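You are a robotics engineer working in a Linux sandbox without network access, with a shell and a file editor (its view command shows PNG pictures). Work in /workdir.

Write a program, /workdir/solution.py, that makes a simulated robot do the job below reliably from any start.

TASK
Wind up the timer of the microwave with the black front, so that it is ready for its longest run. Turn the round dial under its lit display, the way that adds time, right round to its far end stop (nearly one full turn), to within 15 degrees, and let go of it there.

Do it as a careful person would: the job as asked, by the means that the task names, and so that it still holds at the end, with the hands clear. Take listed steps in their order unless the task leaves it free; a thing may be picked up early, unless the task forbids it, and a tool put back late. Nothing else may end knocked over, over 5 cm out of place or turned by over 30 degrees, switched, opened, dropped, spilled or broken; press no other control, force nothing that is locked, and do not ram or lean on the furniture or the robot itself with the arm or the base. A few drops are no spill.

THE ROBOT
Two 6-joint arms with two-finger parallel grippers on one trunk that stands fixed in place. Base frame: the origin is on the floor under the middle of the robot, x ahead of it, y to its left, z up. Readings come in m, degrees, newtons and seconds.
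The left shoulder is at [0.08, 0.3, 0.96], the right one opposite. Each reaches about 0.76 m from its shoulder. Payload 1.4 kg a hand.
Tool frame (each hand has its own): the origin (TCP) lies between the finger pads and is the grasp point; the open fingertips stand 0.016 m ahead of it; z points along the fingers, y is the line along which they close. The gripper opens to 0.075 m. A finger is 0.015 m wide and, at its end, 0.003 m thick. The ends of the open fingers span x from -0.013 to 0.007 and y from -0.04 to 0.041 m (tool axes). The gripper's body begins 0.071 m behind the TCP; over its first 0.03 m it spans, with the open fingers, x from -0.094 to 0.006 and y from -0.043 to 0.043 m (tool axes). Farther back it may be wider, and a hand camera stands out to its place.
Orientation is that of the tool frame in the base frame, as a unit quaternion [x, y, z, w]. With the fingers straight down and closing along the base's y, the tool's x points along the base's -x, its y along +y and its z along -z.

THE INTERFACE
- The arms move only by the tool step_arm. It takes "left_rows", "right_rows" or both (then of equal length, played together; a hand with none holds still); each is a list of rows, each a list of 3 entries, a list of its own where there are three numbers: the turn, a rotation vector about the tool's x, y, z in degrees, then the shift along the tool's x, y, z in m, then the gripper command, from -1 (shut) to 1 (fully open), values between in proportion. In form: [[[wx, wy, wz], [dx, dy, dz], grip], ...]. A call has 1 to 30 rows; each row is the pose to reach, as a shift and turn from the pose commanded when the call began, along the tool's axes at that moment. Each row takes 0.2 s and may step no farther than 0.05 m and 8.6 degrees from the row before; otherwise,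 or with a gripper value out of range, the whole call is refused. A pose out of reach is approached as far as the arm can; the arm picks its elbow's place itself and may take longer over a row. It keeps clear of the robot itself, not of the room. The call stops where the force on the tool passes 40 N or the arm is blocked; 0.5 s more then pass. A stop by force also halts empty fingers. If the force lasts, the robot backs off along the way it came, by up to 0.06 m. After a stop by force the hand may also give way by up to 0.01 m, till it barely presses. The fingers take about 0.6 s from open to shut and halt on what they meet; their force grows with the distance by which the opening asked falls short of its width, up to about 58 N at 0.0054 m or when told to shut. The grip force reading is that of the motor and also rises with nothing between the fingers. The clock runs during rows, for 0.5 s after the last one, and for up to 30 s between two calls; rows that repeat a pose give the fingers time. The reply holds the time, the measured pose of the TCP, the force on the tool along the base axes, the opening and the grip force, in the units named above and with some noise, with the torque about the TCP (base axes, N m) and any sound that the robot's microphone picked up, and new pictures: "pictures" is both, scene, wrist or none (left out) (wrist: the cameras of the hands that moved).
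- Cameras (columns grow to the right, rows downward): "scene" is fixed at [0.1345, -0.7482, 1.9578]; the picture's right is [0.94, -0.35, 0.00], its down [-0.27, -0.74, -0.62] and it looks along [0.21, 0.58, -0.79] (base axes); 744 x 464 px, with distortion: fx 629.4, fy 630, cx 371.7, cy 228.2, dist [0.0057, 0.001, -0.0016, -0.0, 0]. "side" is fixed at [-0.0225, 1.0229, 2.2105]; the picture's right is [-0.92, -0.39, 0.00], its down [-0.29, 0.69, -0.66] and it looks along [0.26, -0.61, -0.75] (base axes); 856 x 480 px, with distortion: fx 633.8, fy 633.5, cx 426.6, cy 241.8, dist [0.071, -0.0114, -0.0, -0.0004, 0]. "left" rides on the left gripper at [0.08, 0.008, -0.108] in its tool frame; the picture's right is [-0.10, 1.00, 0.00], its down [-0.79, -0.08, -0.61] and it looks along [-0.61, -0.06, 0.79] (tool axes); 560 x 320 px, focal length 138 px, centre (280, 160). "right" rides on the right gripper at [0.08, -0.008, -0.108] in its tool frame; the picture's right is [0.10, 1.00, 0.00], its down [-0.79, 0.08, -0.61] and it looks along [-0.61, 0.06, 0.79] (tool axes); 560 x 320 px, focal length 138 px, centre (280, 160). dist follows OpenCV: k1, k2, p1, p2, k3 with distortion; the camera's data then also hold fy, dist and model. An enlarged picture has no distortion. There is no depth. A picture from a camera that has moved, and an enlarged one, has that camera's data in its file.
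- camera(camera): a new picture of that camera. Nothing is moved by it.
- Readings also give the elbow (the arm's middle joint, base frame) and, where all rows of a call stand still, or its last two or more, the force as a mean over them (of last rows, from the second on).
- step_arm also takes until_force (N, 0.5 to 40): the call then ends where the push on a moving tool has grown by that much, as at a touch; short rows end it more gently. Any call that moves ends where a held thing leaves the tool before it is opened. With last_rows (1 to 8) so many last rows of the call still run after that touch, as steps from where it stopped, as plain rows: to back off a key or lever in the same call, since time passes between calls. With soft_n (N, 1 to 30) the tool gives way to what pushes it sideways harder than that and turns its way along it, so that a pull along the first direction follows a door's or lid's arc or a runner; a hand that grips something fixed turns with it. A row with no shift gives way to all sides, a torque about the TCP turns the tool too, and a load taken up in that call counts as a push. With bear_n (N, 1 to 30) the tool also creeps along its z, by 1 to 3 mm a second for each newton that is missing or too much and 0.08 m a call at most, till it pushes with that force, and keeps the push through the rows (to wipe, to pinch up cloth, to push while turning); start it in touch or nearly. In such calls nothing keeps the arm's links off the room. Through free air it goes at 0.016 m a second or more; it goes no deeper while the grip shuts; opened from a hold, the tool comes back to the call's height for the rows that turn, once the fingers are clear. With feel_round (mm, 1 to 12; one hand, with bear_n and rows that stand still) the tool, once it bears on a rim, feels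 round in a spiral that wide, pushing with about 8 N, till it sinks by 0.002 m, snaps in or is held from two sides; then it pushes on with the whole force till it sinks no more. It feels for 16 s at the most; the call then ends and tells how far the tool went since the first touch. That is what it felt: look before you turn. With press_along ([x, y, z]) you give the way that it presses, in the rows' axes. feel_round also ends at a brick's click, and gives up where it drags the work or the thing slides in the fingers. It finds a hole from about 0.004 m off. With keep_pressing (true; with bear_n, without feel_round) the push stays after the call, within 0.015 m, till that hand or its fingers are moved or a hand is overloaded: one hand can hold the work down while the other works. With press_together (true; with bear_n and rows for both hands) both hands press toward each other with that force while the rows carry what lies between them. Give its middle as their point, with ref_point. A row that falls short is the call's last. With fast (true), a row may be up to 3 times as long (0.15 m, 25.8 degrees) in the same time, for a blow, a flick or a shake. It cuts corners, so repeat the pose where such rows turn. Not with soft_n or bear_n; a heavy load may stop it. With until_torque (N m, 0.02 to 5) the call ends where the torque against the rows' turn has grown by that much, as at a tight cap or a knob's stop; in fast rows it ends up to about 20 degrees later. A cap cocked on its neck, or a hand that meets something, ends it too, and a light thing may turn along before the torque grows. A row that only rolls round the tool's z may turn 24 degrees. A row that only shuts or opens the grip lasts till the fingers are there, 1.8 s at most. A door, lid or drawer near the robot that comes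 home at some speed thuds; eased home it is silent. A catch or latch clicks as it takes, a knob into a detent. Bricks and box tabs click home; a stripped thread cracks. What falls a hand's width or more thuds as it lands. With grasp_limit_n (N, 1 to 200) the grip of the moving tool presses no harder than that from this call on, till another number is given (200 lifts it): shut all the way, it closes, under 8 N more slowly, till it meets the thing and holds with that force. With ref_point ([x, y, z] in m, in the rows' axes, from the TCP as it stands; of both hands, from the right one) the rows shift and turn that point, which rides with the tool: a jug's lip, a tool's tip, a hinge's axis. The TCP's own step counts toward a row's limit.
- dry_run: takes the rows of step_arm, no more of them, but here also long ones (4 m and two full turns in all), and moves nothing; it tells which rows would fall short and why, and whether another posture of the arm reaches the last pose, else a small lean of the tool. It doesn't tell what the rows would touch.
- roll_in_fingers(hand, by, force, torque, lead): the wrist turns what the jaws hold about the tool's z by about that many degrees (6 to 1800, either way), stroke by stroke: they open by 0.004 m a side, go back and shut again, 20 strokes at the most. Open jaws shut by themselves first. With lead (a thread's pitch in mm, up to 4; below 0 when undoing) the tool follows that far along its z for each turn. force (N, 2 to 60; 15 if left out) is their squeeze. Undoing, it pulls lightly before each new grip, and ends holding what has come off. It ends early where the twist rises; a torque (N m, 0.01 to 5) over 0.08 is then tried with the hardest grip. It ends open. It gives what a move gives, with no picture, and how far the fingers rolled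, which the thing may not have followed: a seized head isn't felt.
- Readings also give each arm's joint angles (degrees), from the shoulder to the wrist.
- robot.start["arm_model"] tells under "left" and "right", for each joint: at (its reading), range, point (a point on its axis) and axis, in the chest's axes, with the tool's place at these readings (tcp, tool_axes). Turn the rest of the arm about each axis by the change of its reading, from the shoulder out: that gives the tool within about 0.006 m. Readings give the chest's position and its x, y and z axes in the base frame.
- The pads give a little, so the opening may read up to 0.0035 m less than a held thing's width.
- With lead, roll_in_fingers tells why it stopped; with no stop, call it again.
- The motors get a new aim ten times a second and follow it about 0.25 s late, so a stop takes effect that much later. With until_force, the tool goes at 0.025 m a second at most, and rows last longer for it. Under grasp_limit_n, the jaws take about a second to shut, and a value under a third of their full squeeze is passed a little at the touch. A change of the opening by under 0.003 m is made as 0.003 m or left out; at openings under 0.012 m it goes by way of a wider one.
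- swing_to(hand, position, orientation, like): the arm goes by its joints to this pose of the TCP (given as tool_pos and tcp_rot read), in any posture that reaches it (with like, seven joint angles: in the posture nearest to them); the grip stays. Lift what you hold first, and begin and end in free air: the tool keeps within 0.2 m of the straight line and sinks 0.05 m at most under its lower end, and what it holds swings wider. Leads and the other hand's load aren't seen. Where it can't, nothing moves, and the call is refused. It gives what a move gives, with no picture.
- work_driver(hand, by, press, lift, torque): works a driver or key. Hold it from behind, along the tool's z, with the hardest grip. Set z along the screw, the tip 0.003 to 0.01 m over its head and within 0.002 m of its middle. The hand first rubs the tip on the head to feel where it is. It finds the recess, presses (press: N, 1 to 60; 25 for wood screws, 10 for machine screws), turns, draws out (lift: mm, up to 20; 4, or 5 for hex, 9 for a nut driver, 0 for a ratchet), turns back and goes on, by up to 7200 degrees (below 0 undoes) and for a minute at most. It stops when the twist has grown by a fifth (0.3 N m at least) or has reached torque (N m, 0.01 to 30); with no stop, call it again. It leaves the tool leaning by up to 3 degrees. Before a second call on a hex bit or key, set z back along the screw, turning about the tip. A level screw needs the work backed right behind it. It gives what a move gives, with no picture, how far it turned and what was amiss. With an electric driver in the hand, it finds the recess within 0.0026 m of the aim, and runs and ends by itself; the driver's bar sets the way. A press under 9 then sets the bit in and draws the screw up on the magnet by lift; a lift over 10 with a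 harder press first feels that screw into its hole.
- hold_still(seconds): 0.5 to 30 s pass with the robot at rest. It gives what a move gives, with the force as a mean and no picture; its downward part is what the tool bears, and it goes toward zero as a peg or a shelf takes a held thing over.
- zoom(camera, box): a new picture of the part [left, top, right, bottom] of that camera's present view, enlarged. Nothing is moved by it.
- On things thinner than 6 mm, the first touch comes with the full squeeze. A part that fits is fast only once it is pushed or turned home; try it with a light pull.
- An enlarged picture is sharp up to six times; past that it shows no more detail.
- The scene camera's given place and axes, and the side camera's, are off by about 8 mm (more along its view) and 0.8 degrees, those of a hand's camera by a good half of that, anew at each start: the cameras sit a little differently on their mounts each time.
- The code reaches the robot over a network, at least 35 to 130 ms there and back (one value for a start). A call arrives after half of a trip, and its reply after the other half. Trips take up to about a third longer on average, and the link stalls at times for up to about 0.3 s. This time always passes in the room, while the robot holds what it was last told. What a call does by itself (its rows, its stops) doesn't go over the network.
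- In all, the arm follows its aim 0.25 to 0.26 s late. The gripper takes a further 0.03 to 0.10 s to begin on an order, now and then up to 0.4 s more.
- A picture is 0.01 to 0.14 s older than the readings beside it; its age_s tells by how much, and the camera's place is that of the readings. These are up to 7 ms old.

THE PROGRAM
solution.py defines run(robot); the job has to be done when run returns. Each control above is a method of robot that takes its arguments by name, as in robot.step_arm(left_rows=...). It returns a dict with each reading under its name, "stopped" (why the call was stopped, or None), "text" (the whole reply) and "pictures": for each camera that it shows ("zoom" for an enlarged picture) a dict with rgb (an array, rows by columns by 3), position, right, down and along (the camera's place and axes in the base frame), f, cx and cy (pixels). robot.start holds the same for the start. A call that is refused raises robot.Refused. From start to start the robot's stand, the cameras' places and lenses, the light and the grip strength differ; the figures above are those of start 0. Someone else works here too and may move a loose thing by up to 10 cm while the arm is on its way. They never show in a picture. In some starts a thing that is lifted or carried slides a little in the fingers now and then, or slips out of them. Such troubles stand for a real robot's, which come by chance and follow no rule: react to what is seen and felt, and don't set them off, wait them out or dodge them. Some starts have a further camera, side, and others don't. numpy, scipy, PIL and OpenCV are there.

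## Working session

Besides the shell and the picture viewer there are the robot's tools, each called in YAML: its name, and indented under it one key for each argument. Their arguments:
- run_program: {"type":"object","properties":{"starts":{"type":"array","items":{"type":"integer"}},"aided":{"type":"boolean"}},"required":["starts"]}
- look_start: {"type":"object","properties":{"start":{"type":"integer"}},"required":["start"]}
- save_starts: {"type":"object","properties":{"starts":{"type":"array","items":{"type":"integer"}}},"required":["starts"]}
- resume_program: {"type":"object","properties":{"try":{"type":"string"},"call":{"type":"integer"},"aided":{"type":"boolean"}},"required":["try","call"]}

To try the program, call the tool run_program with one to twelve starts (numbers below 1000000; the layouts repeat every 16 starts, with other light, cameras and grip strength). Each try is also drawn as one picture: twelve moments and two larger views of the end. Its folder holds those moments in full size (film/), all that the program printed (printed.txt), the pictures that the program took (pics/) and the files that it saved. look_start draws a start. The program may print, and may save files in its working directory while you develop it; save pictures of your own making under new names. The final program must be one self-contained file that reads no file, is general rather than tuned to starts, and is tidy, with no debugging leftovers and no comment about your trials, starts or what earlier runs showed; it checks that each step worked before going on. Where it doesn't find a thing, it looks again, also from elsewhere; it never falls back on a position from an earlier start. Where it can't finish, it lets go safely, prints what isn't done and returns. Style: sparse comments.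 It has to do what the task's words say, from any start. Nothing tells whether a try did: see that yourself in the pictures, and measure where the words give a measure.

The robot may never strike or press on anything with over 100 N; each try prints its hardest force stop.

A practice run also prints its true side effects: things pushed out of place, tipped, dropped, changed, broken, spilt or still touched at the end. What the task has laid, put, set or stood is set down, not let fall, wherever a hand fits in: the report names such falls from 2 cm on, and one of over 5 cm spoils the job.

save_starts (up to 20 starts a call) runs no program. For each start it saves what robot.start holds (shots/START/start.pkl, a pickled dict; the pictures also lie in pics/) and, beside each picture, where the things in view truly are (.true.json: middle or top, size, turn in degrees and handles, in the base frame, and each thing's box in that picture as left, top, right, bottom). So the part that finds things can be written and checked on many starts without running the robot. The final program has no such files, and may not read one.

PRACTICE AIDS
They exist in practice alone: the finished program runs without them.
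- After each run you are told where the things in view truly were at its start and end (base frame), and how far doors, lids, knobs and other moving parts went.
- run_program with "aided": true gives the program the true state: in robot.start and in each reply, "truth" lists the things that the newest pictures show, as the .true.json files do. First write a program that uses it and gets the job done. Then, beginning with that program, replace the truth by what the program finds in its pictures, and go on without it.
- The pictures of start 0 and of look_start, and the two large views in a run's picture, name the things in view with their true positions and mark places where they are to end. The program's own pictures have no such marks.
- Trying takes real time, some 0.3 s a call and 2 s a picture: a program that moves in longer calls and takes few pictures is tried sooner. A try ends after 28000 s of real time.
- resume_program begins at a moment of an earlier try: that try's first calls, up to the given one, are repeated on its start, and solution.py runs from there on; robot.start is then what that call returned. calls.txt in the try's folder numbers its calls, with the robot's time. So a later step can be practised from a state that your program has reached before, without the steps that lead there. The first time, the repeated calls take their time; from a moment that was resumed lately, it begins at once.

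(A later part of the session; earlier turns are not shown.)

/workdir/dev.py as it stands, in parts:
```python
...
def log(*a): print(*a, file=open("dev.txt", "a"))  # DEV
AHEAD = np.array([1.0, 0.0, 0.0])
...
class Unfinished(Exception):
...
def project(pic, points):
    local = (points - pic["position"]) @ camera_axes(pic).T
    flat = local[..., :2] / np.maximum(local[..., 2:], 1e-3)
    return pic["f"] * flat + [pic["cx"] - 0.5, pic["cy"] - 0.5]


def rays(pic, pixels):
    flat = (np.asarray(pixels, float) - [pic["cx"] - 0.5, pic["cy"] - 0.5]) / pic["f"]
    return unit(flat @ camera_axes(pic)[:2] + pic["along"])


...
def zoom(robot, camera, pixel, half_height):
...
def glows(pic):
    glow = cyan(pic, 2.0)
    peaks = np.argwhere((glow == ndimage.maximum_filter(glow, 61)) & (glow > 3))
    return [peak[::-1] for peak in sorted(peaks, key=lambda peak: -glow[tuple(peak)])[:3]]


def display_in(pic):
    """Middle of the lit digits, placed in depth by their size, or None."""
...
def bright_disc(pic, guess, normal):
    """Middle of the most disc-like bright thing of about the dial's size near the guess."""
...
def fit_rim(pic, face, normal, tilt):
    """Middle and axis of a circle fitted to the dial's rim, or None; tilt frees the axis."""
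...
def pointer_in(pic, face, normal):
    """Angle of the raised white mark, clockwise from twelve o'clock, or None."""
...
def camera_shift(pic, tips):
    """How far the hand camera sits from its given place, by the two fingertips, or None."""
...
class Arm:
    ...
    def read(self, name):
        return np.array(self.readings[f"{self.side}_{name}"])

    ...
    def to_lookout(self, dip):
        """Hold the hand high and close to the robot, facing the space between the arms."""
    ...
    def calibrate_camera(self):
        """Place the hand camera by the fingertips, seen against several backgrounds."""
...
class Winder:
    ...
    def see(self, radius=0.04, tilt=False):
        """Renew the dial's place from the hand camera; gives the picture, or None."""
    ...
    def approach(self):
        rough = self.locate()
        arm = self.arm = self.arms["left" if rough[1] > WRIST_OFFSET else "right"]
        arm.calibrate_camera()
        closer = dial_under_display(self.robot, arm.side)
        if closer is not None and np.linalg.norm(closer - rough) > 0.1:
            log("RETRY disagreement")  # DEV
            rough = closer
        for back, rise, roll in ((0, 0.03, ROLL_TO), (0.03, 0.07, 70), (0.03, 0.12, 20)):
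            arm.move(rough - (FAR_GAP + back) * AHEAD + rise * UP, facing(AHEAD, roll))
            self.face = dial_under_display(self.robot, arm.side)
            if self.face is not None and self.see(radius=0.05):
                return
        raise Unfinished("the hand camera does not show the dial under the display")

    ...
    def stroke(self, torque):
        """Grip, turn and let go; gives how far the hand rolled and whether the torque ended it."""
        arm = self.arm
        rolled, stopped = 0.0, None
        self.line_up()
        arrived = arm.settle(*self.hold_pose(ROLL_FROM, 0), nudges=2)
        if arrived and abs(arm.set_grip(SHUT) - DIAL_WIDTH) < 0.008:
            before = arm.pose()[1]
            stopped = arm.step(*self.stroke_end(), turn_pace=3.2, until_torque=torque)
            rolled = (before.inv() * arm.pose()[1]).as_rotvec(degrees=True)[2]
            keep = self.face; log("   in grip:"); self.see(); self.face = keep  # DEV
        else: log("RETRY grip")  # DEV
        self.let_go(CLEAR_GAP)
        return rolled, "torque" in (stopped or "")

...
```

View /workdir/s.png

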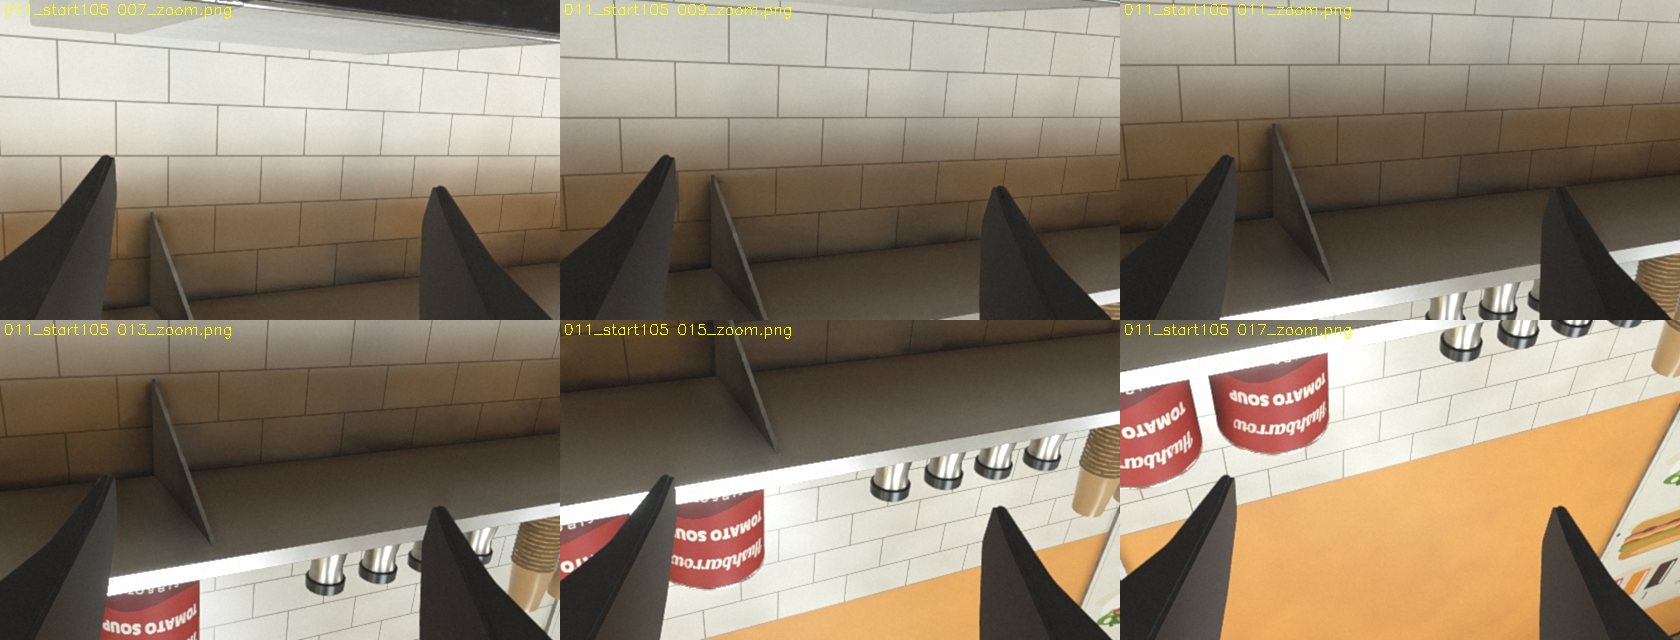

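```bash
cd /workdir && python3 - <<'E'
s=open('dev.py').read()
s=s.replace("""        arm.calibrate_camera()
        closer""","""        arm.calibrate_camera()
        arm.to_lookout(25)
        closer""")
open('dev.py','w').write(s)
t=s.replace("""            keep = self.face; log("   in grip:"); self.see(); self.face = keep  # DEV
""","""            raise Unfinished("of an injected fault")
""")
assert t!=s
open('solution.py','w').write(t)
E
cat > fuzz.py <<'E'
import json,glob,warnings,traceback,collections
import dev as S
from dev import *
S.log=lambda *a:None
rng=np.random.default_rng(0)
def load(f):
    c={k:(np.array(v) if isinstance(v,list) else v) for k,v in json.load(open(f[:-4]+'.json')).items()}
    c['rgb']=cv2.imread(f)[...,::-1].copy();return c
fs=sorted(glob.glob('runs/011*/pics/*zoom.png'))
hits=collections.Counter()
for i in range(240):
    p=load(fs[rng.integers(len(fs))]);kind=i%6;sh=p['rgb'].shape
    if kind==0:p['rgb'][:]=rng.choice([0,128,255])
    if kind==1:p['rgb']=rng.integers(0,256,sh).astype(np.uint8)
    if kind==2:p['rgb']=cv2.resize(rng.integers(0,256,(12,20,3)).astype(np.uint8),sh[1::-1],interpolation=int(rng.choice([0,1])))
    if kind==3:p['rgb']=cv2.resize(cv2.imread(f'shots/{i%20}/pics/000_left.png')[...,::-1],sh[1::-1]) if glob.glob(f'shots/{i%20}/pics/000_left.png') else p['rgb'][::-1].copy()
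    if kind==4:p['rgb']=(p['rgb']*.08).astype(np.uint8)
    guess=p['position']+rays(p,[sh[1]/2,sh[0]/2])*rng.uniform(.1,.5)+rng.normal(0,.02,3)
    tips=guess+np.outer([-.039,.039],p['right'])
    for name,fn in dict(glows=lambda:glows(p) or None,display=lambda:display_in(p),rim=lambda:fit_rim(p,bright_disc(p,guess,AHEAD),AHEAD,bool(i%12<6)),rim2=lambda:fit_rim(p,guess,AHEAD,True),pointer=lambda:pointer_in(p,guess,AHEAD),shift=lambda:camera_shift(p,tips)).items():
        try:
            if fn() is not None: hits[name,kind]+=1
        except Exception as e: hits['EXC',name,kind,repr(e)[:80]]+=1
for k in sorted(hits,key=str):print(k,hits[k])
E
python3 fuzz.py 2>&1 | tail -30
```

```text
('display', 1) 2
('display', 2) 10
('display', 5) 9
('glows', 1) 40
('glows', 2) 40
('glows', 4) 16
('glows', 5) 21
('pointer', 2) 1
('pointer', 3) 2
('pointer', 5) 2
('rim', 1) 1
('rim', 4) 2
('rim', 5) 4
('rim2', 1) 3
```

run_program:
  starts: [105]
  aided: true

```text
start 105: the program ran to its end; ended at 53 s after 47 calls; force stops 0; side effects: none; picture: runs/012_start105/film.png
truly, at the start (base frame, m): microwave time dial middle [0.713, -0.058, 1.057], turned to 0.0 degrees (shut 0.0, open 330.0); soup cup middle [0.6, -0.23, 0.938], turned -107.0 degrees; ladle middle [0.59, -0.45, 0.943], turned -90.0 degrees; top wrap drawer middle [0.674, -0.425, 0.736], slid to 0.0 (shut 0.0, open 0.4); soup kettle heat dial middle [0.728, -0.43, 0.952], turned to 210.0 degrees (shut 210.0, open 0.0); microwave door middle [0.738, 0.186, 1.051], turned to 0.0 degrees (shut 0.0, open 100.0); microwave start button middle [0.722, -0.08, 0.949], slid to -0.0 (shut 0.0, open 0.002); bun steamer power switch middle [0.719, 0.53, 0.975], turned to -18.0 degrees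 (shut -18.0, open 18.0); soup cup middle [0.6, -0.65, 0.938], turned 99.0 degrees; catering can middle [0.678, 0.22, 0.592], turned -94.0 degrees; microwave stop button middle [0.722, -0.036, 0.949], slid to -0.0 (shut 0.0, open 0.002); left can cupboard door middle [0.529, 0.474, 0.499], turned to 0.0 degrees (shut 0.0, open 100.0)
truly, at the end (base frame, m): microwave time dial middle [0.713, -0.058, 1.057], turned to 90.7 degrees (shut 0.0, open 330.0); microwave start button middle [0.722, -0.08, 0.949], slid to -0.0 (shut 0.0, open 0.002); microwave stop button middle [0.722, -0.036, 0.949], slid to -0.0 (shut 0.0, open 0.002); soup cup middle [0.6, -0.23, 0.938], turned -107.0 degrees; microwave door middle [0.738, 0.186, 1.051], turned to 0.0 degrees (shut 0.0, open 100.0); bun steamer power switch middle [0.719, 0.53, 0.975], turned to -18.0 degrees (shut -18.0, open 18.0); catering can middle [0.678, 0.22, 0.592], turned -94.0 degrees; soup kettle heat dial middle [0.728, -0.43, 0.952], turned to 210.0 degrees (shut 210.0, open 0.0); microwave turntable middle [0.918, 0.178, 0.948], turned to 0.0 degrees (shut 0.0, open 90.0); left can cupboard door middle [0.529, 0.474, 0.499], turned to 0.0 degrees (shut 0.0, open 100.0)
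truly, parts that move: microwave time dial turns from 0 (shut) to 330 (open) degrees: 0 at the start, 0 to 90.7 on the way, 90.7 at the end; top wrap drawer slides from 0 (shut) to 400 (open) mm: 0 at the start, 0 to 0 on the way, 0 at the end; soup kettle heat dial turns from 210 (shut) to 0 (open) degrees: 210 at the start, 210 to 210 on the way, 210 at the end; microwave door turns from 0 (shut) to 100 (open) degrees: 0 at the start, 0 to 0 on the way, 0 at the end; microwave start button slides from 0 (shut) to 2 (open) mm: -0 at the start, -0 to -0 on the way, -0 at the end; bun steamer power switch turns from -18 (shut) to 18 (open) degrees: -18 at the start, -18 to -18 on the way, -18 at the end; microwave stop button slides from 0 (shut) to 2 (open) mm: -0 at the start, -0 to -0 on the way, -0 at the end; left can cupboard door turns from 0 (shut) to 100 (open) degrees: 0 at the start, 0 to 0 on the way, 0 at the end
Not done: the timer is not wound to its end stop, because of an injected fault.
```

```bash
cd /workdir && tail -5 runs/012_start105/dev.txt | cut -c1-150; grep -v '# DEV' dev.py > solution.py; python3 -m py_compile solution.py && echo compiled; python3 -m pyflakes solution.py 2>&1 | head; awk 'length>100' solution.py; grep -n -i -E "log\(|open\(|truth|DEV|trial|start [0-9]" solution.py; sed -n 1,16p solution.py; sed -n '/^class Winder/,$p' solution.py
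```

```text
     t 37.1 p [ 716.6  -58.6 1037.9] lag [-2.   1.   6.5] j6 7.0 F [-5.4 -1.9  0. ] M [ 0.04 -0.03 -0.08] w 0.0749 0.1 
     t 39.5 p [ 716.5  -57.9 1037.3] lag [-2.1  1.7  5.9] j6 6.7 F [-5.2 -2.3 -0.1] M [ 0.16 -0.1   0.05] w 0.0406 23.1 
     t 48.7 p [ 718.3  -52.8 1037.1] lag [ 1.3  4.8 13.3] j6 97.8 F [12.5  5.9  3. ] M [-0.09  0.06 -0.04] w 0.0406 21.3  heard: click, click, click
     t 49.7 p [ 717.   -55.6 1029.7] lag [-0.   2.   5.9] j6 97.9 F [3.2 1.2 0.9] M [-0.05 -0.03  0.  ] w 0.0749 0.0 
     t 52.6 p [ 578.1  -56.6 1024.6] lag [ 1.8 -0.6 -6.1] j6 98.3 F [ 6.1  1.4 -2.2] M [-0.08  0.02  0.08] w 0.0749 0.0 
compiled
python3.13: No module named pyflakes
21:DIGITS_HIGH, DIGITS_WIDE = 0.0061, 0.0182  # standard deviations of the lit area
164:    flat = np.log(sample(pic, grey(pic, 1.0), grid) + 20)
"""Wind the microwave's time dial clockwise to its end stop.

The lit display tells where the dial is. The arm's readings are too coarse to grip by, so the
hand camera, calibrated on the fingertips, guides each grip and reads the dial's pointer after
each stroke.
"""
import cv2
import numpy as np
from scipy import ndimage
from scipy.optimize import least_squares
from scipy.spatial.transform import Rotation

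AHEAD = np.array([1.0, 0.0, 0.0])
UP = np.array([0.0, 0.0, 1.0])

# The microwave's panel (m, degrees).
class Winder:
    def __init__(self, robot):
        self.robot = robot
        self.arms = {side: Arm(robot, side) for side in ("right", "left")}
        self.arm = None
        # Where the dial's face seems to be shifts a little with the arm's posture.
        self.face = self.face_at_grip = None
        self.axis = AHEAD
        self.drift = np.zeros(3)
        self.at_panel = False

    def hold_pose(self, roll, gap):
        rotation = facing(self.axis, roll)
        return self.face - gap * self.axis - rotation.apply(GRIP_POINT), rotation

    def way_to_dial(self):
        position, rotation = self.arm.pose()
        return self.face - position - rotation.apply(GRIP_POINT)

    def stroke_end(self):
        position, rotation = self.arm.aim
        roll = Rotation.from_euler("z", ROLL_TO - ROLL_FROM, degrees=True)
        return position + self.drift, rotation * roll

    def see(self, radius=0.04, tilt=False):
        """Renew the dial's place from the hand camera; gives the picture, or None."""
        pic = self.arm.look(self.face, radius)
        for guess in (bright_disc(pic, self.face, self.axis), self.face):
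            dial = fit_rim(pic, guess, self.axis, tilt)
            if dial is not None:
                self.face, self.axis = dial
                return pic
        return None

    def locate(self):
        for camera in ("scene", "side"):
            if camera in self.robot.start["pictures"]:
                face = dial_under_display(self.robot, camera)
                if face is not None:
                    return face
        for arm in self.arms.values():
            for dip in (30, 12):
                arm.to_lookout(dip)
                face = dial_under_display(self.robot, arm.side)
                if face is not None:
                    return face
        raise Unfinished("no camera shows the lit display")

    def approach(self):
        rough = self.locate()
        arm = self.arm = self.arms["left" if rough[1] > WRIST_OFFSET else "right"]
        arm.calibrate_camera()
        arm.to_lookout(25)
        closer = dial_under_display(self.robot, arm.side)
        if closer is not None and np.linalg.norm(closer - rough) > 0.1:
            rough = closer
        for back, rise, roll in ((0, 0.03, ROLL_TO), (0.03, 0.07, 70), (0.03, 0.12, 20)):
            arm.move(rough - (FAR_GAP + back) * AHEAD + rise * UP, facing(AHEAD, roll))
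            self.face = dial_under_display(self.robot, arm.side)
            if self.face is not None and self.see(radius=0.05):
                return
        raise Unfinished("the hand camera does not show the dial under the display")

    def square_up(self):
        """Measure the dial's axis from views on two sides."""
        self.at_panel = True
        axes = []
        for roll, gap in ((ROLL_TO, 0.08), (50, 0.06), (75, 0.06), (30, 0.08)):
            self.arm.move(*self.hold_pose(roll, gap))
            if self.see(tilt=True):
                axes.append(self.axis)
            if len(axes) == 2:
                self.face_at_grip, self.axis = self.face, unit(sum(axes))
                return
        raise Unfinished("the dial's rim is not clear enough to aim at")

    def line_up(self):
        self.face = self.face_at_grip
        self.arm.move(*self.hold_pose(ROLL_FROM, CLEAR_GAP))
        gap = NEAR_GAP
        for tolerance in np.linspace(0.004, 0.008, 6):
            self.arm.settle(*self.hold_pose(ROLL_FROM, gap), nudges=4)
            if not self.see():
                gap += 0.012
            elif np.linalg.norm(self.way_to_dial() - gap * self.axis) < tolerance:
                self.face_at_grip = self.face
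                return
        raise Unfinished("the hand could not be lined up with the dial")

    def rehearse(self):
        """Make one stroke in the air, to learn how the hand strays from the axis as it rolls."""
        self.line_up()
        before = self.way_to_dial()
        self.arm.move(*self.stroke_end(), turn_pace=5.0)
        if self.see():
            self.drift = self.way_to_dial() - before

    def read_pointer(self):
        for roll, gap in ((ROLL_TO, CLEAR_GAP), (104, 0.035), (75, 0.07), (ROLL_TO, 0.1)):
            self.arm.move(*self.hold_pose(roll, gap))
            pic = self.see()
            angle = pointer_in(pic, self.face, self.axis) if pic else None
            if angle is not None:
                return angle
        raise Unfinished("the dial's pointer cannot be read")

    def stroke(self, torque):
        """Grip, turn and let go; gives how far the hand rolled and whether the torque ended it."""
        arm = self.arm
        rolled, stopped = 0.0, None
        self.line_up()
        arrived = arm.settle(*self.hold_pose(ROLL_FROM, 0), nudges=2)
        if arrived and abs(arm.set_grip(SHUT) - DIAL_WIDTH) < 0.008:
            before = arm.pose()[1]
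            stopped = arm.step(*self.stroke_end(), turn_pace=3.2, until_torque=torque)
            rolled = (before.inv() * arm.pose()[1]).as_rotvec(degrees=True)[2]
        self.let_go(CLEAR_GAP)
        return rolled, "torque" in (stopped or "")

    def let_go(self, gap):
        """Open the fingers and draw straight back to that gap from the dial."""
        arm = self.arm
        for _ in range(3):
            if arm.grip == OPEN and arm.read("width") > DIAL_WIDTH + 0.015:
                break
            arm.set_grip(OPEN)
        back = gap - self.way_to_dial() @ self.axis
        if back > 0:
            arm.move(arm.aim[0] - back * self.axis, arm.aim[1], pace=0.012)

    def wind(self):
        """Turn until the dial resists near a full turn; gives its angle from the zero mark."""
        pointer = self.read_pointer()
        wound = pointer if abs(wrapped(pointer)) > 15 else 0
        idle = 0
        for _ in range(MAX_STROKES):
            rolled, resisted = self.stroke(STOP_TORQUES[idle])
            gained = wrapped(self.read_pointer() - pointer)
            pointer += gained
            wound += gained
            if wound >= NEARLY_A_TURN and (resisted or rolled > gained + 20):
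                return wound
            idle = 0 if gained > 10 else idle + 1
            if idle == len(STOP_TORQUES):
                break
        raise Unfinished(f"the dial stands at {wound} degrees and its end stop was not felt")

    def withdraw(self):
        if self.at_panel:
            self.let_go(FAR_GAP)


def run(robot):
    winder = Winder(robot)
    try:
        winder.approach()
        winder.square_up()
        winder.rehearse()
        print(f"The timer is wound to its end stop, {winder.wind()} degrees round.")
    except (Unfinished, robot.Refused) as trouble:
        print(f"Not done: the timer is not wound to its end stop, because {trouble}.")
    try:
        winder.withdraw()
    except (Unfinished, robot.Refused) as trouble:
        print(f"Not done: the hand is not fully clear of the microwave, because {trouble}.")
```

```bash
cd /workdir && sed -i "s/# Where the dial's face seems to be shifts a little with the arm's posture./# The dial's apparent place shifts a little with the arm's posture./" dev.py && grep -v '# DEV' dev.py > solution.py && python3 -m py_compile solution.py && md5sum solution.py && wc -l solution.py
```

```text
3423614318766a31f0efc72bc656557b  solution.py
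531 solution.py
```

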